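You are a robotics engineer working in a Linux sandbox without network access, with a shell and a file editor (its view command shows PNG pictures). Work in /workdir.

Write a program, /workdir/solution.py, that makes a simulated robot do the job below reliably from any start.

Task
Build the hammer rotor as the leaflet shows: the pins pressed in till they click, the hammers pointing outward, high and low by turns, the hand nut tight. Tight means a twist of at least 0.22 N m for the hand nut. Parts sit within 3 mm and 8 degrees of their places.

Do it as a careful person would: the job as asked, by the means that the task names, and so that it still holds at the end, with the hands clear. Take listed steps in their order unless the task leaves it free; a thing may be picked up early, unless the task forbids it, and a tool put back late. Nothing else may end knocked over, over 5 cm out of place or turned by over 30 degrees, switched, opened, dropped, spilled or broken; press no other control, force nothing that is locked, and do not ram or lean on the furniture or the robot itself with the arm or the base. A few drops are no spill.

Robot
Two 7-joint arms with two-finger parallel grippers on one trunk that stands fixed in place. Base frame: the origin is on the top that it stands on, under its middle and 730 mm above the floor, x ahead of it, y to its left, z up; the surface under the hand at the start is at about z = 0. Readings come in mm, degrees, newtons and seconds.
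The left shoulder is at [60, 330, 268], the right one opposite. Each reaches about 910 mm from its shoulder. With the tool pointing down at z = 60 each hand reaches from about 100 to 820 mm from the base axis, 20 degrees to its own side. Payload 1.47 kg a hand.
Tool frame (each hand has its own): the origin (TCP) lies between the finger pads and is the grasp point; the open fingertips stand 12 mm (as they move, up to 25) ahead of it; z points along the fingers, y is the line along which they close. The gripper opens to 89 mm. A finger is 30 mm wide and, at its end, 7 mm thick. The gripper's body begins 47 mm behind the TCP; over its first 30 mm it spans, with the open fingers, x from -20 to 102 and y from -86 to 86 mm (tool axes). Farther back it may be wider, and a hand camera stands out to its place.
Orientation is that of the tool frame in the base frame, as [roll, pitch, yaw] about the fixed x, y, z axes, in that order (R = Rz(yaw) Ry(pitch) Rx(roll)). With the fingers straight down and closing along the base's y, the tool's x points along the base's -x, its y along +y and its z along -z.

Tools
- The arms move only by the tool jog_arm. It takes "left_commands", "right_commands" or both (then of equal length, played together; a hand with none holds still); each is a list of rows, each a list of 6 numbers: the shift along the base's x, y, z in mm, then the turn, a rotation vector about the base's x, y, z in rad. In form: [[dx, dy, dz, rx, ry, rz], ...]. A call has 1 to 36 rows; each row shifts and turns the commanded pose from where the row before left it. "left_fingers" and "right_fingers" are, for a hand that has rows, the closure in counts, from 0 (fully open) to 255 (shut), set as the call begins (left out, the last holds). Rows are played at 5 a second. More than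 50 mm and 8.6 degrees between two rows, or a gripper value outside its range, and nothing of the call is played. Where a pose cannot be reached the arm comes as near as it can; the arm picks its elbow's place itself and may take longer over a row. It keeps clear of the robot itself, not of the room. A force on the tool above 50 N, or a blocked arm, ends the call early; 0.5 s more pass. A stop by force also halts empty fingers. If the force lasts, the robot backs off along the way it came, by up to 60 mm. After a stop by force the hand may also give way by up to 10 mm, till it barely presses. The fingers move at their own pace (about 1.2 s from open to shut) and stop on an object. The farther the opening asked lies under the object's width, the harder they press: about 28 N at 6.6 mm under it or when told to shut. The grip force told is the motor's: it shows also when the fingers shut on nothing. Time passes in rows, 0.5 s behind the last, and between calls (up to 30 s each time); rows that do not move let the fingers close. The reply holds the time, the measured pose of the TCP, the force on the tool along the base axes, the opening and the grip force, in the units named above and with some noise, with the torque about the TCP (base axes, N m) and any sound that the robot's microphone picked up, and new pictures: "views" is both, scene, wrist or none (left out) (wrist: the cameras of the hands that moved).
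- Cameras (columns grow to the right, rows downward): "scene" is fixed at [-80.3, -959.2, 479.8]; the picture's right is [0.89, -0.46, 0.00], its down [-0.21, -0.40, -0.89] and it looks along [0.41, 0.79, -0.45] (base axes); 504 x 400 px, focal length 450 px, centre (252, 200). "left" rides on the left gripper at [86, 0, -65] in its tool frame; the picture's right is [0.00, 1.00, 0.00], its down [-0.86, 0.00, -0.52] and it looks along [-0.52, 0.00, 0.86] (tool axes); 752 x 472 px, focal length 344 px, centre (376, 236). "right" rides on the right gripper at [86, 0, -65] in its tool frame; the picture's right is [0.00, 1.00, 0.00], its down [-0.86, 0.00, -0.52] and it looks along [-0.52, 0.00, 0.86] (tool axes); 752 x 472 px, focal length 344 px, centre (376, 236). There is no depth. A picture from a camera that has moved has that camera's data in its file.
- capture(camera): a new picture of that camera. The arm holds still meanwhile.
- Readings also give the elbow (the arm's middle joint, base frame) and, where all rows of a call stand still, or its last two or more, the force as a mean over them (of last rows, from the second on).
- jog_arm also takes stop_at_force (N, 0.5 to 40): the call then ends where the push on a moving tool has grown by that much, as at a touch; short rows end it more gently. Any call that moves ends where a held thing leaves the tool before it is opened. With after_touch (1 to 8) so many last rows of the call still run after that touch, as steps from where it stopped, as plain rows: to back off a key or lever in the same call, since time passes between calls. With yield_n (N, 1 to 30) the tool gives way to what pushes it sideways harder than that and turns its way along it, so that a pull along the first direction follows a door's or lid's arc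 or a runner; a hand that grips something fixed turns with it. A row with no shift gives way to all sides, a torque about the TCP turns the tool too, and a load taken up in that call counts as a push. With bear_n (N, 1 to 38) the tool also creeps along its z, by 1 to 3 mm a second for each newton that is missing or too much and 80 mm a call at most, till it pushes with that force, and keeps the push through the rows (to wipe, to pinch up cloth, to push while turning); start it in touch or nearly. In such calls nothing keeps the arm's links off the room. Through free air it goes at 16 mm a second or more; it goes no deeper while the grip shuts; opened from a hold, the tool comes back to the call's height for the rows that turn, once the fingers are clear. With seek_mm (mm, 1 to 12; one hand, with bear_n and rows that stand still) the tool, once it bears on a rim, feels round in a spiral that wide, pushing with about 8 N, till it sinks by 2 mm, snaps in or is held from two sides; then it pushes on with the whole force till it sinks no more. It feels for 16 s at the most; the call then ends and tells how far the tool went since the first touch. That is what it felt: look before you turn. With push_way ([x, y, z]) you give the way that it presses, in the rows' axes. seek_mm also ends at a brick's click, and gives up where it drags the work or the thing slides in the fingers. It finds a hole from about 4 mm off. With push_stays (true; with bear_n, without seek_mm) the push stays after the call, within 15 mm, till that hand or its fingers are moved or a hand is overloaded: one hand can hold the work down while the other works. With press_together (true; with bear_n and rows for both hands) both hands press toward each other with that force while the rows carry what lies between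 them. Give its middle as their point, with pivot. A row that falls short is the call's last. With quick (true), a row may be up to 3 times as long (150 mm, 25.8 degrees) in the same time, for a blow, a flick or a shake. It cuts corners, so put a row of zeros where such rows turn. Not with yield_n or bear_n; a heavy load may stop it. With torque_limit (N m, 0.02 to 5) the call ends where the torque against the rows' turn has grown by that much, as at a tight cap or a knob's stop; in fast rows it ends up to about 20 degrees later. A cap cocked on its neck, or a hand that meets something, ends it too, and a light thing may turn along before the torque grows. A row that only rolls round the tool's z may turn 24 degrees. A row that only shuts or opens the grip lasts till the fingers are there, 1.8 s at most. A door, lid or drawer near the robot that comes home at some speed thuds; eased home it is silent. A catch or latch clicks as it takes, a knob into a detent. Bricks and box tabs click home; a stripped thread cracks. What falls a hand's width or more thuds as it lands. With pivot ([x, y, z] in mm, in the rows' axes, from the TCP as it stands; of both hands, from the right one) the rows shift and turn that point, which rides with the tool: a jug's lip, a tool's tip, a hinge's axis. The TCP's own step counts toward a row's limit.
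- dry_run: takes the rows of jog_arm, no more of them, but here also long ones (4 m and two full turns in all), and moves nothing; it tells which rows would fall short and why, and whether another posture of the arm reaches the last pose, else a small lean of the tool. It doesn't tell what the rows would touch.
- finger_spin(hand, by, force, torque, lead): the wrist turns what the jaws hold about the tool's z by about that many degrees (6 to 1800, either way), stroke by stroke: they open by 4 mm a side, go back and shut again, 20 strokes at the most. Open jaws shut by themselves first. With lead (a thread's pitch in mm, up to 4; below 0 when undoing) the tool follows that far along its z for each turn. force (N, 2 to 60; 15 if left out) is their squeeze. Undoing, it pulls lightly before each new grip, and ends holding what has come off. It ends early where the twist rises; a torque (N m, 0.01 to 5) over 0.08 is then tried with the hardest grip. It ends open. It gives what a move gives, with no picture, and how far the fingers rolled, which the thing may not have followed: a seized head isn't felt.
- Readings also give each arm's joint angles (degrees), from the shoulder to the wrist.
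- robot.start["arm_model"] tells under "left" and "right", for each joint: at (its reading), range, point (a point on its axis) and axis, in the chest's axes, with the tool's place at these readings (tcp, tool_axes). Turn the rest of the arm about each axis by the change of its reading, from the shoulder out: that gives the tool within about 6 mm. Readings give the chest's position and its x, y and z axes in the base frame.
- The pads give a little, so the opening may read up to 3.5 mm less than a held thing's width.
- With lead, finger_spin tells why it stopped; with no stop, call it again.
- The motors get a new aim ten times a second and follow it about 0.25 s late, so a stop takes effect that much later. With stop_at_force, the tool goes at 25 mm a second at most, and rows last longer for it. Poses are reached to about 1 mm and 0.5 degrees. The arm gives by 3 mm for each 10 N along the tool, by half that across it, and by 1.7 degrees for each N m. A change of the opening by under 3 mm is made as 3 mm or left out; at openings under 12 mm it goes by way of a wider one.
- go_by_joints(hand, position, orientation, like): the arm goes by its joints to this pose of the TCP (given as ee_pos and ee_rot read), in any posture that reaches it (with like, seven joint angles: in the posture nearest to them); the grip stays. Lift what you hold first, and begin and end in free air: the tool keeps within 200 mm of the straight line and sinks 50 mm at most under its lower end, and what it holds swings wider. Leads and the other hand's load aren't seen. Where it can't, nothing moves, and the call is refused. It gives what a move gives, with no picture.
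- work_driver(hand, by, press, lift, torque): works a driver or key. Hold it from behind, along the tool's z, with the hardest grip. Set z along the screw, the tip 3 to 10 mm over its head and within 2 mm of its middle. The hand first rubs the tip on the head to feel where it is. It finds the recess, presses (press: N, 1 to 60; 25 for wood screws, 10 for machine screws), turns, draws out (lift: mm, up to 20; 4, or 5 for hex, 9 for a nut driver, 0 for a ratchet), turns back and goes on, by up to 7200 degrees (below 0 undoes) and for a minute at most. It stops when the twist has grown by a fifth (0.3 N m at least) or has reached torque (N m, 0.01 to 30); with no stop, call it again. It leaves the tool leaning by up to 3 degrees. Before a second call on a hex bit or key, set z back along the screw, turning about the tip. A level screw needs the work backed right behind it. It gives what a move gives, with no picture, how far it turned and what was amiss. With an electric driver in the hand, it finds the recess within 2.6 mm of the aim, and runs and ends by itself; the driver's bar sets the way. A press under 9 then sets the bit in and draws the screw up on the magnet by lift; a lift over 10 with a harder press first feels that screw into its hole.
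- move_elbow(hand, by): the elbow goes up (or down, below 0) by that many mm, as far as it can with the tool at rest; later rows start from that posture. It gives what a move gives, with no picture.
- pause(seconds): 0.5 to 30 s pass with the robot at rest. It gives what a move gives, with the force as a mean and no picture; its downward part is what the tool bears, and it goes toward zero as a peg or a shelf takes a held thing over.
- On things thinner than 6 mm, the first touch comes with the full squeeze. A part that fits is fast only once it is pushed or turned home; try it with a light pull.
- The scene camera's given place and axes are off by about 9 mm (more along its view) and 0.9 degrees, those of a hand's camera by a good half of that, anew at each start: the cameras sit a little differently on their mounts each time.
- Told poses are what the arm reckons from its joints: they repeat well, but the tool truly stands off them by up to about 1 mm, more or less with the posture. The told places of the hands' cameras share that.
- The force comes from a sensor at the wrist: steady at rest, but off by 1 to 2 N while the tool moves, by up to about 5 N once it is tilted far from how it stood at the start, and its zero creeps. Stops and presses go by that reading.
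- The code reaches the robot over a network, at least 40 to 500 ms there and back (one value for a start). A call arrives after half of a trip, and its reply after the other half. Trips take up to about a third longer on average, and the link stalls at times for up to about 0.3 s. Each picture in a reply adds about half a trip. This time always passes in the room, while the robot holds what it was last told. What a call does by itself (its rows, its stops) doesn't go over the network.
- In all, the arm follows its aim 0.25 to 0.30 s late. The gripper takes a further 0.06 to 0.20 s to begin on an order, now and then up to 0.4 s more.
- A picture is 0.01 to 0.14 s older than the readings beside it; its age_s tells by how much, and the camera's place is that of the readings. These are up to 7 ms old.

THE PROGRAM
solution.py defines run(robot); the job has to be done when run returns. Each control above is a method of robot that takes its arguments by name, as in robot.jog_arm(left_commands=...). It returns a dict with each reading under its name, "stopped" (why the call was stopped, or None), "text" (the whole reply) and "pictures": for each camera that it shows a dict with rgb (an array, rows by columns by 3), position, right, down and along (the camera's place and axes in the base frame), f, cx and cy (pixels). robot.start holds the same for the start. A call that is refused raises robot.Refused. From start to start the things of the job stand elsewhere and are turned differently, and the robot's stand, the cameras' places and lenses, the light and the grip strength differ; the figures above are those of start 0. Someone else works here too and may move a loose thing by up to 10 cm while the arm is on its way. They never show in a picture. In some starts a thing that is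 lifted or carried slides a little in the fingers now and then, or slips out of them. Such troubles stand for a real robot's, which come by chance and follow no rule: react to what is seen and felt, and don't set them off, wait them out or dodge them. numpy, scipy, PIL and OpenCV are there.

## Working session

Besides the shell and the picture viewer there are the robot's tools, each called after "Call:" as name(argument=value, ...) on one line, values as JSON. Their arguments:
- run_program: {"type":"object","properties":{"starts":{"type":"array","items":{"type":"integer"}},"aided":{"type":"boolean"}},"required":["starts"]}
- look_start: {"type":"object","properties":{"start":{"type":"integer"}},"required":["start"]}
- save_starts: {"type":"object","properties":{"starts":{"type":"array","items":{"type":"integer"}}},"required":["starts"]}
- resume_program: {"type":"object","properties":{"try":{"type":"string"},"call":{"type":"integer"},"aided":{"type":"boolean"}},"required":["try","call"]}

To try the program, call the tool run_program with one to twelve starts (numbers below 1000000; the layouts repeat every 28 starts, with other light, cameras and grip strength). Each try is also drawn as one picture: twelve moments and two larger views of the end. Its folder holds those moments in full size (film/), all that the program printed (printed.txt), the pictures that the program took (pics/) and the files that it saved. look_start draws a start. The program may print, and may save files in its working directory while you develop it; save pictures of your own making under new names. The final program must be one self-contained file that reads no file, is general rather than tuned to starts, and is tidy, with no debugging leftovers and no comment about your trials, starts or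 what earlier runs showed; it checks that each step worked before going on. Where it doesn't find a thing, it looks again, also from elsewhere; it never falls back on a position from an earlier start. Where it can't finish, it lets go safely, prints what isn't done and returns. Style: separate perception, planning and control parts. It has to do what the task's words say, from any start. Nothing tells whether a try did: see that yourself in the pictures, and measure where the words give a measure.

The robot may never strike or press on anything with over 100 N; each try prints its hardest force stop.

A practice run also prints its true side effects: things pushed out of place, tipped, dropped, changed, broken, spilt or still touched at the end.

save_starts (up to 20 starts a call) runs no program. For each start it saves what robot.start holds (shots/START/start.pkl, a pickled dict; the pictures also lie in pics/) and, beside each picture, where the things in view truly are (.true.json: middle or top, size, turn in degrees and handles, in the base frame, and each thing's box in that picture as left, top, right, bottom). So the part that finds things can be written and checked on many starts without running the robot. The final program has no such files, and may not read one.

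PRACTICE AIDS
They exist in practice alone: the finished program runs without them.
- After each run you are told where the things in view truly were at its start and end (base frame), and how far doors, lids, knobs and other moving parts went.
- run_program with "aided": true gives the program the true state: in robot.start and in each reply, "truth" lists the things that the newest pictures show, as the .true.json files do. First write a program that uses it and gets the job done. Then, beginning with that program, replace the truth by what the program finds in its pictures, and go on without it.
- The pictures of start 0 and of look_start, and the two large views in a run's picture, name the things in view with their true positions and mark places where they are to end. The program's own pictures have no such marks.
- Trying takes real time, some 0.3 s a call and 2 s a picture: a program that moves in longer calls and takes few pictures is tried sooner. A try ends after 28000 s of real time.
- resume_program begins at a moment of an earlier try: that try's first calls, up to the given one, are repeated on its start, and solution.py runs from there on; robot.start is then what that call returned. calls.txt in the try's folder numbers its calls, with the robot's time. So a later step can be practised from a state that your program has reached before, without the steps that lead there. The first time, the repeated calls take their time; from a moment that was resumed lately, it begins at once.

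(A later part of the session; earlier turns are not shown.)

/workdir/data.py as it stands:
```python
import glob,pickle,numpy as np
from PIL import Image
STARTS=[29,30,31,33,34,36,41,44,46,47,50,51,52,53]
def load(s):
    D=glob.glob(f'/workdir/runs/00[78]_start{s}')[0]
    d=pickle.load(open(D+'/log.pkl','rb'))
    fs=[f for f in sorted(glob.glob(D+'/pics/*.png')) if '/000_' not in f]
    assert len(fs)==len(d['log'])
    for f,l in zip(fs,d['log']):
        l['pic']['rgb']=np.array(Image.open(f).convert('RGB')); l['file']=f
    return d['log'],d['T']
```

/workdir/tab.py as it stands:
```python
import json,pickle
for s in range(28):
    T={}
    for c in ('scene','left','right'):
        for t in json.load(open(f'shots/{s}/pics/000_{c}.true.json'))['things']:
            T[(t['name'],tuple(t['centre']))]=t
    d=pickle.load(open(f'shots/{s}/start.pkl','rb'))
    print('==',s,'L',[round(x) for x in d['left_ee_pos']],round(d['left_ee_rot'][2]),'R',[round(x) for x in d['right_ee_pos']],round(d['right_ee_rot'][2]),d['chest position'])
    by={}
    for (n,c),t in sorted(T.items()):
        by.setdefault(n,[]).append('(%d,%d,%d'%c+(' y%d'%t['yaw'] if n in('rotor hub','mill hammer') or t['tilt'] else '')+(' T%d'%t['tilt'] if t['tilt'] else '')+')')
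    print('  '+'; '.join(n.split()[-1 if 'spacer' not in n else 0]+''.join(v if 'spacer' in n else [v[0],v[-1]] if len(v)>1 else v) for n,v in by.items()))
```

```bash
cd /workdir; cat dev.py ed.py; python3 tab.py | cut -c1-250 | head -80; ls runs; ls runs/014*/ | head -20
```

```text
import glob,sys,time
from data import *
for f in sorted(glob.glob('/workdir/src/*.py')): exec(compile(open(f).read(),f,'exec'),globals())
np.set_printoptions(precision=2,suppress=True,linewidth=200)
def mkview(l,mounts):
    h=l['h']; r=l['read']
    return View(l['pic'],mounts[h],Pose(np.array(r[h+'_ee_pos']),Rotation.from_euler('xyz',r[h+'_ee_rot'],degrees=True).as_matrix()),r[h+'_grip_width'])
def draw(view,things,centre=None,r=100,size=400,blockers=(),gain=1.3):
    if centre is None: c=np.array([376,236]); w,h=376,236; k=size/752
    else: c=view.project(np.array(centre,float)).round(); w=h=r; k=size/(2*r)
    M=np.array([[k,0,-k*(c[0]-w)],[0,k,-k*(c[1]-h)]],float)
    im=cv2.warpAffine(np.clip(view.rgb*gain,0,255).astype('uint8'),M,(int(2*w*k),int(2*h*k)),flags=cv2.INTER_CUBIC)
    for t in things:
        _,px,_=view.outline(t.shape,t.pose,[b for b in blockers if b is not t])
        for p in px@M[:,:2].T+M[:,2]: cv2.circle(im,tuple(np.round(p).astype(int).tolist()),1 if k>1.5 else 0,(0,255,0),-1)
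    return im
def save(ims,cols,f='v/a.png'):
    ims=list(ims)
    while len(ims)%cols: ims.append(ims[0]*0)
    Image.fromarray(np.vstack([np.hstack(ims[i:i+cols]) for i in range(0,len(ims),cols)])).save('/workdir/'+f)
def loadcal(s):
    import os
    L,T=load(s); M={h:Mount() for h in('left','right')}
    for l in L: l['v']=mkview(l,M)
    f=f'/workdir/v/cal{s}.pkl'
    if os.path.exists(f):
        for h,(p,R,k) in pickle.load(open(f,'rb')).items(): M[h].error=Pose(p,R); M[h].known=k
    else:
        for h in M:
            ls=[l for l in L if l['tag']=='calib' and l['h']==h]
            t=[t for t in ls[-1]['truth'] if t['name']=='rotor hub'][0]
            ls=[l for l in ls if l['truth'][0]['centre']==t['centre']]
            g=upright(*t['centre'][:2],0,t['yaw'])
            ls+=[l for l in L if l['tag']=='survey' and l['h']==h and l['truth'][0]['centre']==t['centre'] and len(l['v'].outline(HUB,g)[0])>220 and hub_in_view(l['v'],g).quality>.6]
            t0=time.time(); p=calibrate([l['v'] for l in ls],upright(*t['centre'][:2],0,t['yaw']))
            if p is None: print(s,h,len(ls),M[h].error.p,np.degrees(rotvec_of(M[h].error.R)),None if p is None else (p.p[:2]-t['centre'][:2],round(wrap(p.yaw-t['yaw']),2),np.array([judge([l['v']],HUB,p).quality for l in ls])),round(time.time()-t0,1))
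        pickle.dump({h:(M[h].error.p,M[h].error.R,M[h].known) for h in M},open(f,'wb'))
    return L,T
SH={'hammer pin':PIN,'long spacer':LONG,'short spacer':SHORT,'mill hammer':HAMMER,'rotor disc':DISC,'rotor washer':WASHER,'hand nut':NUT,'rotor hub':HUB}
def world(s):
    N={v.name:v for v in globals().values() if isinstance(v,Shape)}
    return [Thing(N[n],Pose(p,R)) for n,p,R in pickle.load(open(f'/workdir/v/world{s}.pkl','rb'))]
def loadrun(prefix,which=None):
    D=sorted(glob.glob(f'/workdir/runs/{prefix}*'))[-1]
    R=pickle.load(open(D+'/rec.pkl','rb'))['rec']; V=[r for r in R if r['tag']=='view']
    fs=[f for f in sorted(glob.glob(D+'/pics/*.png')) if '/000_' not in f][-len(V):]
    N={v.name:v for v in globals().values() if isinstance(v,Shape)}
    P=lambda p,R: Pose(np.array(p),np.array(R)); t=lambda x: Thing(N[x[0]],P(*x[1:]))
    M={h:Mount() for h in('left','right')}
    for h in M: p,Rm,k,*_=R[-1]['state']['hands'][h]; M[h].error=P(p,Rm); M[h].known=k
    out={}
    for r,f in zip(V,fs):
        if which is not None and r['n'] not in which: continue
        r['pic']['rgb']=np.array(Image.open(f).convert('RGB')); v=View(r['pic'],M[r['side']],Pose(*r['tool']),r['opening']); d=r['state']
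        v.side=r['side']; v.file=f; v.parts=[t(x) for x in d['parts']]; v.fixtures=[t(x) for x in d['fixtures']]
        v.rotor=Thing(Group('rotor',[t(x) for x in d['members']]),P(*d['rotor'][1:])) if d['rotor'] else None
        l=d['hands'][v.side][4]; v.load=l and Thing(N[l[0]],v.tool@P(*l[1:])); v.things=[x for x in v.parts+v.fixtures[3:]+[v.rotor,v.load] if x]
        out[r['n']]=v
    return out
def sub(f,a,b):
    f='/workdir/src/'+f; s=open(f).read(); assert a in s,(f,a); open(f,'w').write(s.replace(a,b))
def between(f,a,b,new):
    f='/workdir/src/'+f; s=open(f).read(); i=s.index(a); j=s.index(b,i+1) if b else len(s); open(f,'w').write(s[:i]+new+s[j:])
== 0 L [382, 86, 354] 180 R [557, -320, 250] 180 [-0.1, 0.1, 268.2]
  pin(453,126,43)(456,237,43); long(326,252,23)(410,260,23)(491,157,23)(512,58,23); hammer(283,-556,19 y-1)(291,-388,19 y-3); disc(441,-402,20); hub(386,-169,53 y-69); washer(393,-548,17); short(248,52,13)(290,71,13)
== 1 L [421, 193, 260] 180 R [446, -126, 274] 180 [0.0, 0.0, 268.1]
  pin(450,166,43)(450,334,43); nut(480,-434,16); long(394,297,23)(416,141,23)(488,190,23)(508,245,23); disc(366,-269,20); hub(364,-111,53 y111); washer(356,-421,17); short(184,151,5)(203,338,10 y-86 T90)(288,176,13)(293,376,10 y-146 T35)
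== 2 L [415, 204, 318] -180 R [434, -161, 249] -180 [-0.1, 0.1, 268.0]
  pin(450,116,43)(450,284,43); long(365,338,10 y12 T90)(388,284,23)(489,218,23)(543,289,10 y90 T90); hammer(274,-333,19 y4)(286,-500,19 y6); disc(394,-293,20); hub(406,-124,53 y84); washer(394,-479,17); short(296,301,13)
== 3 L [411, 213, 251] 180 R [362, -149, 339] 180 [0.0, 0.2, 268.0]
  pin(450,334,43); long(416,168,23)(514,343,23)(531,168,10 y-96 T90)(533,273,10 y-98 T90); hammer(223,-273,19 y4)(236,-440,19 y6); disc(345,-314,20); hub(359,-87,53 y43); washer(344,-418,17); short(209,324,10 y59 T37)(237,194,13)(250,136,13)(284,201,
== 4 L [427, 180, 306] -180 R [401, -231, 295] 180 [-0.2, -0.0, 268.2]
  pin(450,284,43); long(328,290,23)(402,310,23)(489,190,23)(546,115,10 y82 T90); hammer(257,-341,19 y12)(291,-505,19 y14); disc(390,-278,20); hub(437,-86,53 y-84); washer(395,-469,17); short(122,86,5)(233,200,13)(252,142,13)(275,87,13)
== 5 L [390, 39, 282] -180 R [230, -692, 276] -180 [0.0, 0.1, 268.0]
  pin(450,134,43); long(339,-95,10 y-5 T90)(416,154,23)(504,-11,23)(504,73,23); hammer(225,-495,19 y10)(254,-661,19 y12); disc(344,-452,20); hub(336,-295,53 y-178); washer(360,-628,17); short(178,-64,5)(210,87,10 y113 T41)(225,154,13)(269,179,9 y23 T
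== 6 L [391, 507, 340] 180 R [461, 30, 274] -180 [-0.1, 0.1, 268.1]
  pin(450,478,43)(450,534,43); long(351,383,23)(367,539,23)(517,580,15)(537,384,10 y-94 T90); hammer(253,-174,19 y-9)(268,-63,19 y-8); disc(423,-45,20 y-58 T8); hub(396,207,53 y-27); washer(356,-230,17); short(166,388,5)(248,542,13)(258,496,13)(300,3
== 7 L [397, 238, 308] -180 R [364, -146, 330] -180 [0.0, -0.0, 268.0]
  pin(400,334,43); long(266,158,23)(348,252,23)(365,301,23)(482,337,10 y-91 T90); hammer(221,-294,19 y7)(241,-461,19 y9); disc(402,-320,20); hub(301,-103,53 y-30); washer(348,-434,17); short(131,166,5)(175,248,13)(184,318,13)(245,286,13)
== 8 L [431, 168, 282] -180 R [398, -236, 325] -180 [-0.0, 0.1, 268.1]
  pin(450,234,43); long(400,146,23)(500,234,23)(513,194,23)(517,297,10 y-9 T90); hammer(280,-379,19 y4)(293,-546,19 y6); disc(390,-345,20); hub(374,-124,53 y-58); washer(401,-524,17); short(110,20,5)(206,85,9 y-80 T27)(226,125,13)(301,266,13)
== 9 L [444, 130, 248] 180 R [350, -178, 328] 180 [-0.0, -0.0, 268.1]
  pin(450,234,43); long(320,227,23)(447,8,10 y0 T90)(512,240,23)(514,166,23); hammer(253,-527,19 y0)(260,-359,19 y-2); disc(412,-354,20); hub(351,-129,53 y-114); washer(364,-517,17); short(217,20,9 y-158 T25)(218,146,13)(252,211,13)(282,20,5)
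== 10 L [525, 99, 275] -180 R [399, -234, 329] -180 [-0.3, -0.1, 268.0]
  pin(450,234,43); long(330,231,23)(407,185,23)(412,247,23)(495,74,23); hammer(219,-397,19 y10)(249,-563,19 y12); disc(340,-399,20); hub(378,-123,53 y-67); washer(355,-529,17); short(209,68,10 y130 T34)(217,185,13)(277,228,13)(291,47,13)
== 11 L [371, 124, 299] -180 R [441, -214, 319] 180 [0.0, 0.2, 268.1]
  pin(450,220,43)(454,164,43); long(320,241,23)(402,281,10 y175 T90)(482,209,23)(519,27,23); hammer(256,-384,19 y8)(281,-550,19 y10); disc(385,-343,20); hub(340,-94,53 y-13); washer(388,-520,17); short(184,89,5)(233,115,13)(289,156,13)
== 12 L [400, 232, 339] 180 R [449, -111, 251] 180 [-0.1, 0.1, 268.2]
  pin(450,334,43); long(411,207,23)(483,401,10 y179 T90)(512,301,23)(513,167,23); hammer(224,-292,19 y12)(258,-457,19 y14); disc(393,-236,20); hub(409,-74,53 y-96); washer(363,-420,17); short(209,360,10 y117 T38)(219,318,13)(277,156,13)(288,297,13)
== 13 L [435, 158, 298] -180 R [429, -172, 248] -180 [-0.0, 0.1, 267.9]
  pin(450,334,43); long(386,264,23)(398,331,23)(401,154,23)(509,258,23); hammer(252,-431,19 y-11)(289,-267,19 y-13); disc(441,-322,20); hub(444,-95,53 y149); washer(362,-442,17); short(91,180,5)(118,121,5)(195,359,5)(298,117,10 y-5 T90)
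== 14 L [382, 262, 308] 180 R [377, -106, 298] -180 [0.1, 0.2, 268.0]
  pin(450,334,43); long(343,203,23)(378,402,10 y-4 T90)(402,168,23)(545,143,10 y-89 T90); hammer(271,-267,19 y1)(274,-435,19 y3); disc(438,-257,20); hub(440,-74,53 y45); washer(384,-419,17); short(126,140,5)(208,251,10 y70 T32)(236,296,13)(306,376,10
== 15 L [375, 113, 328] -180 R [401, -233, 314] 180 [0.3, 0.1, 267.9]
  pin(450,178,43)(450,234,43); long(326,257,23)(360,214,23)(496,233,23)(538,67,10 y-91 T90); hammer(259,-499,19 y-6)(284,-333,19 y-8); disc(437,-339,20); hub(379,-170,53 y-38); washer(370,-501,17); short(118,186,5)(180,122,5)(283,257,13)
== 16 L [528, 15, 283] -180 R [205, -703, 314] 180 [-0.0, -0.0, 268.1]
  pin(450,134,43); long(346,-67,23)(351,168,23)(505,24,23)(541,152,10 y87 T90); hammer(237,-657,19 y2)(237,-489,19 y0); disc(362,-534,20); hub(350,-272,53 y-104); washer(347,-643,17); short(141,-1,5)(188,20,5)(265,-83,10 y-8 T90)(299,101,13)
== 17 L [399, 235, 289] 180 R [386, -66, 356] 180 [0.1, 0.1, 268.0]
  pin(415,249,43)(415,305,43); long(361,202,23)(364,338,23)(448,123,23)(472,191,23); hammer(254,-401,19 y0)(260,-233,19 y-2); disc(434,-221,20); hub(419,-52,53 y-7); washer(364,-391,17); short(206,153,13)(208,207,13)(259,192,13)
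== 18 L [397, 238, 316] -180 R [374, -115, 335] -180 [-0.0, 0.1, 267.8]
  pin(450,334,43); long(345,205,23)(426,111,10 y2 T90)(494,105,10 y-180 T90)(494,320,23); hammer(252,-270,19 y1)(257,-437,19 y3); disc(440,-250,20); hub(448,-25,53 y123); washer(366,-421,17); short(209,319,10 y23 T39)(225,161,13)(287,434,5)(307,125,1
== 19 L [426, 181, 309] -180 R [442, -138, 252] -180 [0.2, 0.0, 268.1]
  pin(400,334,43); long(438,288,23)(451,397,10 y2 T90)(460,104,10 y2 T90)(489,216,10 y-85 T90); hammer(230,-272,19 y1)(234,-440,19 y3); disc(407,-265,20); hub(410,-100,53 y-107); washer(344,-424,17); short(55,170,5)(113,205,5)(172,284,13)(253,327,13)
== 20 L [425, 181, 272] -180 R [346, -184, 333] -180 [0.0, 0.1, 268.2]
  pin(450,284,43); long(381,163,23)(382,259,23)(507,247,23)(545,92,10 y-96 T90); hammer(233,-301,19 y5)(248,-468,19 y7); disc(414,-276,20); hub(360,-93,53 y-102); washer(356,-444,17); short(96,180,5)(173,75,5)(224,235,13)(228,313,13)
== 21 L [404, 514, 358] 180 R [389, 42, 304] 180 [0.1, 0.0, 267.9]
  pin(450,534,43); long(315,561,23)(329,343,23)(396,334,23)(495,377,23); hammer(279,-85,19 y4)(291,-252,19 y6); disc(454,-27,19 y-132 T7); hub(437,174,53 y99); washer(400,-231,17); short(219,380,13)(233,341,13)(234,446,13)(272,520,13)
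== 22 L [415, 204, 284] -180 R [428, -176, 304] -180 [-0.1, 0.0, 267.9]
  pin(450,334,43); long(308,398,10 y6 T90)(365,265,23)(408,346,23)(414,152,23); hammer(232,-293,19 y3)(240,-461,19 y5); disc(381,-238,19 y58 T7); hub(452,-28,53 y-120); washer(350,-441,17); short(190,219,5)(203,153,10 y81 T90)(245,343,13)(277,284,13)
== 23 L [444, 131, 254] 180 R [390, -250, 335] -180 [0.1, 0.2, 268.2]
  pin(454,227,43); long(316,222,23)(320,178,23)(395,224,23)(468,108,23); hammer(233,-418,19 y16)(280,-579,19 y18); disc(397,-324,19 y-47 T8); hub(392,-87,53 y-131); washer(382,-534,17); short(219,110,13)(236,273,13)(253,208,13)(267,34,10 y-10 T90)
== 24 L [360, 154, 346] -180 R [406, -223, 286] 180 [0.1, 0.1, 267.9]
  pin(450,234,43); long(322,192,23)(434,-1,10 y-177 T90)(532,43,10 y84 T90)(542,264,10 y-82 T90); hammer(255,-376,19 y0)(256,-432,19 y-3); disc(400,-414,20); hub(355,-109,53 y-63); washer(366,-529,17); short(163,237,5)(174,28,5)(278,87,13)(284,172,13
== 25 L [418, 199, 273] -180 R [419, -197, 302] 180 [-0.1, -0.0, 268.0]
  pin(130,101,43)(185,106,43); long(111,24,23)(114,188,10 y-175 T90)(180,153,23)(311,-1,23); hammer(690,-110,19 y90)(858,-109,19 y92); disc(679,5,20); hub(482,26,53 y177); washer(843,1,17); short(189,-283,5)(252,-102,13)(296,-103,13)
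== 26 L [362, 151, 333] -180 R [333, -206, 347] -180 [0.0, 0.1, 268.0]
  pin(456,220,43); long(323,228,23)(361,277,10 y173 T90)(430,96,23)(513,250,23); hammer(279,-541,19 y1)(283,-373,19 y-1); disc(455,-388,20); hub(399,-85,53 y-169); washer(390,-529,17); short(122,92,5)(181,63,5)(226,228,13)(281,120,13)
== 27 L [397, 238, 294] -180 R [446, -124, 285] 180 [-0.1, 0.3, 268.0]
  pin(462,120,43)(462,288,43); long(340,260,23)(353,315,23)(385,271,23)(421,176,23); hammer(284,-489,19 y2)(285,-321,19 y0); disc(430,-361,20); hub(385,-144,53 y-49); washer(394,-476,17); short(206,322,5)
003_start25
004_start0
005_start0
006_start0
007_start29
007_start53
008_start30
008_start31
008_start33
008_start34
008_start36
008_start41
008_start44
008_start46
008_start47
008_start50
008_start51
008_start52
009_start0
010_start0
011_start0
012_start0
013_start0
014_start0
015_start0
016_start0
017_start0
018_start0
calls.txt
film
film.png
log.txt
pics
printed.txt
rec.pkl
solution.py
```

```bash
cd /workdir && ./lg 014 | cut -c1-230 | sed -n '1,130p'
```

```text
1 t2 {right 5} [557.0 -320.1 370.4] [180.0 0.2 179.9] F [0.0 -0.2 0.0] T [0.0 -0.01 0.0] w 88.9 0.0 ez518  | 
2 t6 go_by_joints {hand: right} [249.3 -600.3 369.7] [-180.0 -0.1 -55.1] F [0.1 0.2 0.1] T [-0.02 0.02 0.0] w 88.9 0.1 ez551  | 
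3 t6 {left 1} [381.6 86.6 370.1] [-180.0 0.0 179.9] F [0.2 0.1 0.0] T [-0.01 0.01 0.01] w 88.9 0.1 ez564  | 
4 t10 go_by_joints {hand: left} [248.6 600.6 370.0] [179.9 0.1 55.0] F [0.2 0.0 0.2] T [0.02 0.0 0.0] w 88.9 0.2 ez551  | 
6 t13 {right 9 f255} [275.2 -590.2 347.1] [-180.0 -22.2 0.1] F [0.0 -0.1 -0.1] T [0.0 -0.01 0.0] w 0.0 22.9 ez525  | 
7 t14 {right 1 views: wrist} [275.2 -590.1 347.2] [-180.0 -22.1 0.1] F [0.1 -0.2 0.0] T [0.01 0.02 0.0] w 0.0 22.3 ez525  | 
9 t16 {right 6 f255} [445.0 -519.1 347.8] [180.0 -22.0 0.0] F [-0.1 -0.3 -0.1] T [0.03 -0.02 0.01] w 0.0 22.2 ez556  | 
10 t16 {right 1 views: wrist} [444.7 -519.4 347.6] [-179.9 -22.0 0.0] F [0.0 -0.6 0.1] T [0.07 0.01 0.03] w 0.0 22.5 ez556  | 
12 t19 {right 8 f255} [274.7 -330.3 347.2] [180.0 -22.0 0.0] F [-0.1 -0.3 0.1] T [0.03 -0.01 0.01] w 0.0 22.4 ez389  | 
13 t20 {right 1 views: wrist} [274.9 -330.4 347.5] [-179.9 -22.0 0.0] F [0.0 -0.4 0.0] T [0.05 0.0 0.01] w 0.0 22.7 ez390  | 
15 t22 {right 6 f255} [444.4 -259.6 347.6] [-179.9 -21.9 0.0] F [-0.1 -0.5 0.0] T [0.07 -0.01 0.03] w 0.0 23.1 ez510  | 
16 t23 {right 1 views: wrist} [444.3 -259.6 347.4] [-179.9 -22.0 0.0] F [-0.2 -0.5 0.1] T [0.07 -0.02 0.02] w 0.0 23.0 ez510  | 
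18 t26 {right 9 f255} [597.8 -116.3 374.8] [-179.9 0.1 -60.0] F [0.1 -0.1 0.1] T [0.01 0.0 -0.01] w 0.0 22.4 ez488  | 
19 t26 {right 1 views: wrist} [597.7 -116.4 375.0] [-179.9 0.1 -60.0] F [0.1 0.0 0.1] T [0.0 0.01 -0.01] w 0.0 22.7 ez488  | 
21 t28 {right 6 f255} [590.5 -75.5 347.0] [-180.0 -21.9 -90.0] F [0.0 -0.2 0.2] T [0.05 0.0 -0.01] w 0.0 22.7 ez424  | 
22 t29 {right 1 views: wrist} [590.5 -75.5 347.3] [-180.0 -21.8 -90.0] F [-0.1 -0.3 0.4] T [0.06 -0.01 -0.01] w 0.0 22.4 ez425  | 
24 t33 {right 13 f255} [434.8 -61.1 347.1] [180.0 -22.2 0.1] F [0.0 -0.4 0.2] T [0.04 0.02 0.01] w 0.0 23.0 ez534  | 
25 t34 {right 1 views: wrist} [435.0 -60.9 347.1] [180.0 -22.2 0.0] F [-0.2 -0.2 0.3] T [0.01 -0.01 0.0] w 0.0 22.5 ez534  | 
27 t36 {right 6 f255} [234.3 -90.7 346.8] [-180.0 -21.9 0.1] F [0.2 -0.1 0.1] T [0.02 0.04 0.0] w 0.0 22.6 ez426  | 
28 t36 {right 1 views: wrist} [234.5 -90.6 346.9] [179.9 -21.9 0.1] F [0.2 0.1 0.0] T [-0.02 0.03 -0.02] w 0.0 22.5 ez426  | 
30 t40 {right 14} [248.4 -600.3 369.1] [179.8 0.2 -54.9] F [0.3 -0.1 0.3] T [0.01 0.05 0.0] w 0.0 22.3 ez543  | 
32 t42 {left 9 f255} [275.3 589.7 347.7] [-179.8 -22.2 -0.2] F [0.2 0.3 0.5] T [-0.03 0.06 0.05] w 0.0 22.2 ez525  | 
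33 t43 {left 1 views: wrist} [274.9 590.0 347.9] [-179.8 -22.1 -0.1] F [-0.2 0.1 0.1] T [-0.01 -0.01 0.04] w 0.0 22.5 ez525  | 
35 t46 {left 6 f255} [444.6 519.4 347.1] [-179.9 -22.1 -0.1] F [-0.2 0.1 0.2] T [-0.01 -0.02 0.04] w 0.0 22.8 ez556  | 
36 t46 {left 1 views: wrist} [444.3 519.6 347.1] [-179.8 -22.1 0.0] F [-0.2 0.1 0.2] T [-0.01 -0.02 0.04] w 0.0 22.9 ez556  | 
38 t49 {left 8 f255} [274.3 330.4 346.8] [-179.8 -22.1 -0.1] F [-0.2 0.2 0.1] T [-0.02 -0.01 0.04] w 0.0 22.5 ez386  | 
39 t50 {left 1 views: wrist} [274.5 330.5 347.2] [-179.8 -22.1 -0.1] F [-0.1 0.2 0.1] T [-0.01 0.0 0.04] w 0.0 22.7 ez388  | 
41 t52 {left 6 f255} [444.8 259.8 347.5] [-180.0 -22.0 0.0] F [-0.3 0.1 0.2] T [-0.01 -0.03 0.04] w 0.0 22.5 ez509  | 
42 t52 {left 1 views: wrist} [444.5 260.0 347.4] [-180.0 -22.1 0.0] F [-0.3 0.1 0.2] T [-0.01 -0.03 0.04] w 0.0 22.7 ez509  | 
44 t55 {left 9 f255} [596.8 115.1 374.2] [-179.9 -0.1 60.2] F [0.1 0.1 0.2] T [0.0 0.0 -0.01] w 0.0 22.3 ez489  | 
45 t56 {left 1 views: wrist} [596.8 115.3 374.5] [180.0 -0.1 60.2] F [-0.1 0.0 0.3] T [0.01 -0.02 -0.01] w 0.0 22.9 ez489  | 
47 t58 {left 6 f255} [589.6 74.6 347.4] [179.9 -21.9 89.9] F [0.0 -0.1 0.6] T [0.0 0.03 -0.02] w 0.0 22.7 ez425  | 
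48 t59 {left 1 views: wrist} [589.5 74.8 347.4] [-180.0 -21.8 89.9] F [0.0 -0.1 0.6] T [0.0 0.03 -0.02] w 0.0 22.3 ez425  | 
50 t62 {left 13 f255} [434.7 60.5 347.6] [179.8 -22.1 0.1] F [-0.3 0.1 0.2] T [-0.01 -0.02 0.04] w 0.0 22.4 ez537  | 
51 t63 {left 1 views: wrist} [434.9 60.4 347.4] [179.8 -22.0 0.1] F [-0.2 0.1 0.1] T [0.0 -0.03 0.04] w 0.0 23.0 ez537  | 
53 t65 {left 6 f255} [234.0 90.4 347.0] [179.8 -22.1 0.1] F [-0.2 0.0 0.5] T [0.02 0.0 0.05] w 0.0 22.3 ez428  | 
54 t66 {left 1 views: wrist} [234.4 90.3 347.0] [179.8 -22.0 0.1] F [-0.2 0.0 0.2] T [0.02 -0.02 0.05] w 0.0 22.4 ez429  | 
56 t77 {left 11 f255} [335.4 -263.8 286.2] [-179.8 0.0 -74.9] F [-0.2 -0.3 0.5] T [0.04 -0.04 0.01] w 0.0 22.8 ez431  | 
57 t78 {left 1 views: wrist} [335.5 -263.6 285.9] [-179.8 -0.1 -74.8] F [-0.1 0.0 0.5] T [0.0 -0.03 0.01] w 0.0 22.7 ez431  | 
59 t82 {left 16 f255} [497.7 -169.7 285.7] [-179.9 0.1 45.1] F [-0.2 -0.1 0.5] T [0.03 -0.04 -0.01] w 0.0 22.7 ez401  | 
60 t82 {left 1 views: wrist} [497.8 -169.5 286.0] [-179.9 0.1 45.0] F [-0.1 0.0 0.4] T [0.02 -0.03 -0.01] w 0.0 22.6 ez402  | 
62 t89 {left 27 f255} [380.9 -223.9 182.1] [180.0 0.0 -165.2] F [0.1 -0.1 0.6] T [0.02 0.0 0.0] w 0.0 22.6 ez462  | 
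63 t90 {left 1 views: wrist} [381.1 -223.9 182.3] [180.0 0.0 -165.1] F [0.0 -0.1 0.6] T [0.03 -0.01 0.0] w 0.0 22.5 ez462  | 
65 t94 {left 16 f255} [440.7 -149.1 182.0] [-180.0 -0.1 -45.2] F [0.1 -0.4 0.6] T [0.06 -0.01 0.0] w 0.0 22.8 ez460  | 
66 t95 {left 1 views: wrist} [440.8 -149.2 182.3] [-180.0 -0.1 -45.3] F [0.2 -0.3 0.6] T [0.04 0.01 0.0] w 0.0 22.7 ez461  | 
68 t99 {left 16 f255} [346.2 -133.8 181.9] [179.9 0.0 74.8] F [-0.1 -0.3 0.6] T [0.05 -0.02 -0.01] w 0.0 22.6 ez453  | 
69 t100 {left 1 views: wrist} [346.2 -133.9 182.0] [-180.0 0.0 74.7] F [0.0 -0.3 0.6] T [0.06 -0.01 0.0] w 0.0 22.7 ez453  | 
## left 5 5 [1.61 2.7  9.72] [ 385.1  -169.26    0.  ] 20.815138580401996 [0.69 0.65 0.75 0.68 0.7]
71 t105 {left 20} [249.6 601.5 370.8] [-179.8 0.0 54.9] F [-0.1 -0.4 0.6] T [0.06 -0.03 -0.01] w 0.0 22.7 ez548  | 
73 t111 {right 23 f255} [402.7 -63.1 285.9] [179.9 0.0 125.0] F [0.1 0.4 0.3] T [-0.07 0.01 -0.01] w 0.0 22.3 ez565  | 
74 t112 {right 1 views: wrist} [402.7 -63.5 285.6] [179.9 0.0 125.0] F [-0.2 0.1 0.0] T [-0.04 -0.04 0.0] w 0.0 22.5 ez565  | 
76 t116 {right 16 f255} [469.0 -239.8 285.9] [-180.0 0.2 4.9] F [0.0 0.1 0.2] T [-0.02 0.0 0.0] w 0.0 23.2 ez566  | 
77 t117 {right 1 views: wrist} [468.8 -239.5 285.9] [-180.0 0.2 5.0] F [0.0 0.0 0.2] T [-0.01 0.01 0.0] w 0.0 22.4 ez565  | 
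79 t122 {right 20 f255} [343.0 -206.3 181.0] [-180.0 0.3 154.9] F [0.1 -0.1 0.0] T [0.0 0.0 0.0] w 0.0 23.0 ez544  | 
80 t122 {right 1 views: wrist} [343.2 -206.4 181.2] [-180.0 0.3 154.8] F [0.0 0.0 -0.2] T [-0.01 -0.01 0.0] w 0.0 22.2 ez544  | 
82 t126 {right 16 f255} [375.0 -115.2 181.5] [180.0 0.1 34.9] F [0.0 -0.2 0.1] T [0.02 -0.01 0.0] w 0.0 22.5 ez564  | 
83 t127 {right 1 views: wrist} [375.0 -115.2 181.4] [180.0 0.1 35.0] F [0.3 0.1 0.2] T [-0.02 0.04 0.0] w 0.0 22.7 ez564  | 
85 t131 {right 16 f255} [437.9 -187.4 181.3] [-180.0 0.3 -84.9] F [0.0 0.0 0.0] T [-0.01 -0.02 0.0] w 0.0 22.5 ez565  | 
86 t132 {right 1 views: wrist} [437.8 -187.4 181.3] [-180.0 0.3 -84.8] F [-0.1 0.2 -0.1] T [-0.03 -0.03 0.0] w 0.0 22.5 ez565  | 
## right 5 5 [ 2.65  2.19 14.88] [ 385.73 -169.33    0.  ] 20.48835638738 [0.58 0.64 0.71 0.64 0.67]
## rotor disc [ 440.4 -402.7   20. ] 0 0.57
## hammer [ 291.1 -388.7   19. ] 0 0.65
## hammer [ 282.  -556.1   19. ] 0 0.64
## hammer [ 288.  -444.4   19. ] 0 0.62
## hammer [ 285.1 -500.    19. ] 0 0.59
## washer [ 392.7 -548.3   17. ] 0 0.83
## hand nut [ 493.6 -531.4   16. ] 0 0.74
## pin [450.6  69.7  43. ] 0 0.52
## pin [455.  237.2  43. ] 0 0.51
## pin [453.2 181.3  43. ] 0 0.47
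## pin [452.6 125.8  43. ] 0 0.47
## short spacer [289.6  71.4  13. ] 0 0.74
## short spacer [247.9  51.5  13. ] 0 0.71
## short spacer [226.5 206.4  13. ] 0 0.67
## short spacer [109.7  45.4   5. ] 0 0.59
## long spacer [408.7 259.7  23. ] 0 0.8
## long spacer [325.5 252.3  23. ] 0 0.78
## long spacer [489.7 157.2  23. ] 0 0.78
## long spacer [510.9  57.7  23. ] 0 0.77
== mark 86 bearings
88 t162 {right 18 f181} [451.4 70.0 142.9] [180.0 0.2 47.6] F [-0.3 -0.1 0.1] T [0.0 -0.05 0.01] w 25.9 0.0 ez518  | 
89 t163 {right 1 views: wrist} [451.5 69.6 143.0] [180.0 0.1 47.5] F [-0.2 -0.1 0.2] T [0.0 -0.05 0.01] w 25.9 0.0 ez518  | 
## pin 1 right hover [ 0.6  -0.71  0.  ] 0.62 78
90 t167 {right 18 stop_at_force: 6} [451.2 69.5 73.1] [180.0 0.1 47.5] F [-0.2 0.2 -0.1] T [-0.03 -0.04 0.0] w 25.9 0.1 ez499  | 
91 t169 {right 1 f255} [451.3 69.3 72.9] [180.0 0.1 47.5] F [0.0 0.2 -0.1] T [-0.03 -0.01 0.0] w 9.4 28.4 ez499  | 
inhand [-0.24  0.11 29.9 ] [ 0.    0.   32.04]
92 t170 {right 4} [451.2 69.5 103.9] [180.0 0.1 47.5] F [0.0 0.1 -0.4] T [-0.02 0.0 0.0] w 9.4 28.0 ez508  | 
94 t173 {right 10} [425.5 -154.9 185.8] [-179.9 0.1 15.4] F [0.1 0.3 -0.3] T [-0.05 0.0 0.0] w 9.4 27.2 ez565  | 
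95 t174 {right 1 views: wrist} [425.7 -154.5 185.9] [-179.9 0.0 15.4] F [-0.1 0.4 -0.3] T [-0.07 -0.03 0.0] w 9.4 27.3 ez565  | 
##   held [-2.58 -0.19  2.37] [ 0.05  1.05 -0.  ] 0.57 94
##   rotor [ 0.17 -0.02  0.  ] 0.45 0.66 268
== mark 95 over pin 1
target [ 425.36 -154.28   70.9 ] 12.0
96 t179 {right 20 stop_at_force: 6} [425.8 -154.4 85.8] [-179.9 0.1 15.9] F [0.2 0.0 0.1] T [-0.01 0.01 0.0] w 9.4 28.0 ez559  | 
97 t180 {right 9 stop_at_force: 7} [426.0 -154.4 80.6] [-179.9 0.0 15.9] F [0.3 -0.3 -0.8] T [-0.01 -0.01 0.0] w 9.4 27.4 ez557 STOP | stopped in row 5 (right hand): asked force
98 t184 {right 21 stop_at_force: 16} [426.6 -153.9 70.9] [179.8 0.0 15.9] F [0.1 -0.2 0.5] T [-0.01 -0.09 0.0] w 9.4 27.5 ez557 STOP | heard: snap stopped in row 16 (right hand): asked force
##   rest [ 1.24  0.38 -0.  ] True
99 t185 {right 1 f198} [425.0 -154.4 70.9] [179.8 0.0 15.9] F [0.0 -0.1 -0.2] T [0.01 0.0 0.0] w 19.6 0.1 ez557  | 
100 t186 {right 3} [425.2 -154.1 139.9] [179.8 -0.1 15.9] F [0.3 0.0 0.2] T [0.0 0.04 0.0] w 19.6 0.0 ez564  | 
101 t187 {right 1 views: wrist} [425.4 -154.4 140.1] [179.8 0.0 15.9] F [-0.2 0.1 0.0] T [-0.03 -0.04 0.0] w 19.6 0.0 ez564  | 
##   placed [ 0.98 -0.07  0.85] [-0.23  1.96  1.96] 0.57 82
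== mark 101 done pin 1
103 t190 {right 9 f181} [453.0 126.4 144.6] [-179.9 0.1 46.7] F [-0.1 -0.1 0.3] T [0.0 -0.03 0.0] w 25.5 0.0 ez492  | 
104 t191 {right 1 views: wrist} [453.1 126.0 144.7] [-179.9 0.1 46.7] F [-0.1 -0.1 0.3] T [0.0 -0.03 0.0] w 25.5 0.1 ez492  | 
## pin 2 right hover [ 0.45 -0.65  0.  ] 0.61 78
105 t195 {right 18 stop_at_force: 6} [453.2 125.7 74.8] [-179.9 0.1 46.7] F [0.1 0.1 0.1] T [-0.02 0.02 0.01] w 25.5 0.1 ez473  | 
106 t197 {right 1 f255} [453.1 125.7 74.5] [-179.9 0.1 46.7] F [0.0 -0.2 0.1] T [0.01 -0.02 0.0] w 9.4 27.9 ez473  | 
inhand [-0.34  0.4  31.5 ] [ 0.    0.   32.04]
107 t198 {right 4} [453.0 125.7 105.0] [-179.8 0.1 46.6] F [-0.3 0.0 -0.6] T [0.0 -0.05 0.0] w 9.4 28.4 ez481  | 
109 t201 {right 11} [370.0 -130.2 189.2] [179.9 0.0 95.4] F [-0.1 0.1 -0.4] T [-0.03 -0.01 0.0] w 9.4 27.9 ez561  | 
110 t202 {right 1 views: wrist} [370.3 -129.8 189.2] [179.9 0.0 95.4] F [0.0 0.0 -0.3] T [0.0 -0.01 0.0] w 9.4 27.8 ez563  | 
##   held [-1.37 -0.5   1.18] [-0.44  0.39  0.  ] 0.58 81
##   rotor [0.16 0.22 0.  ] 0.55 0.54 338
== mark 110 over pin 2
target [ 370.39 -129.82   72.5 ] 12.0
111 t207 {right 20 stop_at_force: 6} [369.6 -129.6 89.0] [180.0 0.1 96.4] F [-0.1 -0.3 -0.2] T [0.04 -0.02 0.02] w 9.4 28.2 ez564  | 
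112 t209 {right 9 stop_at_force: 7} [371.2 -129.7 76.8] [179.8 0.0 96.4] F [1.1 0.2 -1.5] T [0.06 -0.09 0.0] w 9.4 27.6 ez562 STOP | stopped in row 8 (right hand): asked force
113 t212 {right 17 stop_at_force: 16} [371.4 -129.4 72.5] [179.9 0.1 96.4] F [0.4 -0.4 0.6] T [-0.03 -0.07 -0.01] w 9.4 27.6 ez563 STOP | heard: snap stopped in row 12 (right hand): asked force
##   rest [1.01 0.42 0.  ] True
114 t213 {right 1 f198} [370.0 -130.0 72.3] [179.9 0.1 96.4] F [-0.1 0.0 0.4] T [0.0 -0.01 0.0] w 19.6 0.0 ez562  | 
115 t215 {right 3} [370.3 -129.1 140.2] [179.8 0.0 96.4] F [-0.2 0.1 0.4] T [-0.02 -0.05 0.0] w 19.6 0.0 ez565  | 
116 t215 {right 1 views: wrist} [370.2 -129.2 139.7] [179.9 0.1 96.4] F [-0.1 0.2 0.2] T [-0.02 -0.02 0.01] w 19.6 0.3 ez564  | 
##   placed [ 0.52 -0.18  1.2 ] [-0.17  0.65 -0.15] 0.79 82
== mark 116 done pin 2
118 t221 {right 21} [248.7 -601.3 369.4] [-179.9 -0.1 -55.1] F [0.0 0.1 0.2] T [-0.03 -0.01 0.0] w 19.6 0.1 ez550  | 
120 t224 {left 14 f181} [453.2 181.4 144.5] [-179.9 0.0 -14.9] F [0.1 -0.4 0.4] T [0.06 0.0 -0.01] w 25.9 0.1 ez563  | 
121 t225 {left 1 views: wrist} [453.7 181.9 144.6] [-179.9 -0.1 -14.8] F [0.0 -0.5 0.3] T [0.07 -0.01 -0.01] w 25.9 0.0 ez563  | 
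## pin 3 left hover [0.38 0.06 0.  ] 0.69 78
122 t230 {left 18 stop_at_force: 6} [453.4 181.6 74.5] [-179.9 -0.1 -14.8] F [0.0 -0.4 0.5] T [0.07 -0.01 0.0] w 25.9 0.2 ez553  | 
123 t231 {left 1 f255} [453.5 181.5 74.6] [-179.9 -0.1 -14.8] F [0.2 -0.4 0.5] T [0.07 -0.02 0.0] w 9.4 28.2 ez553  | 
```

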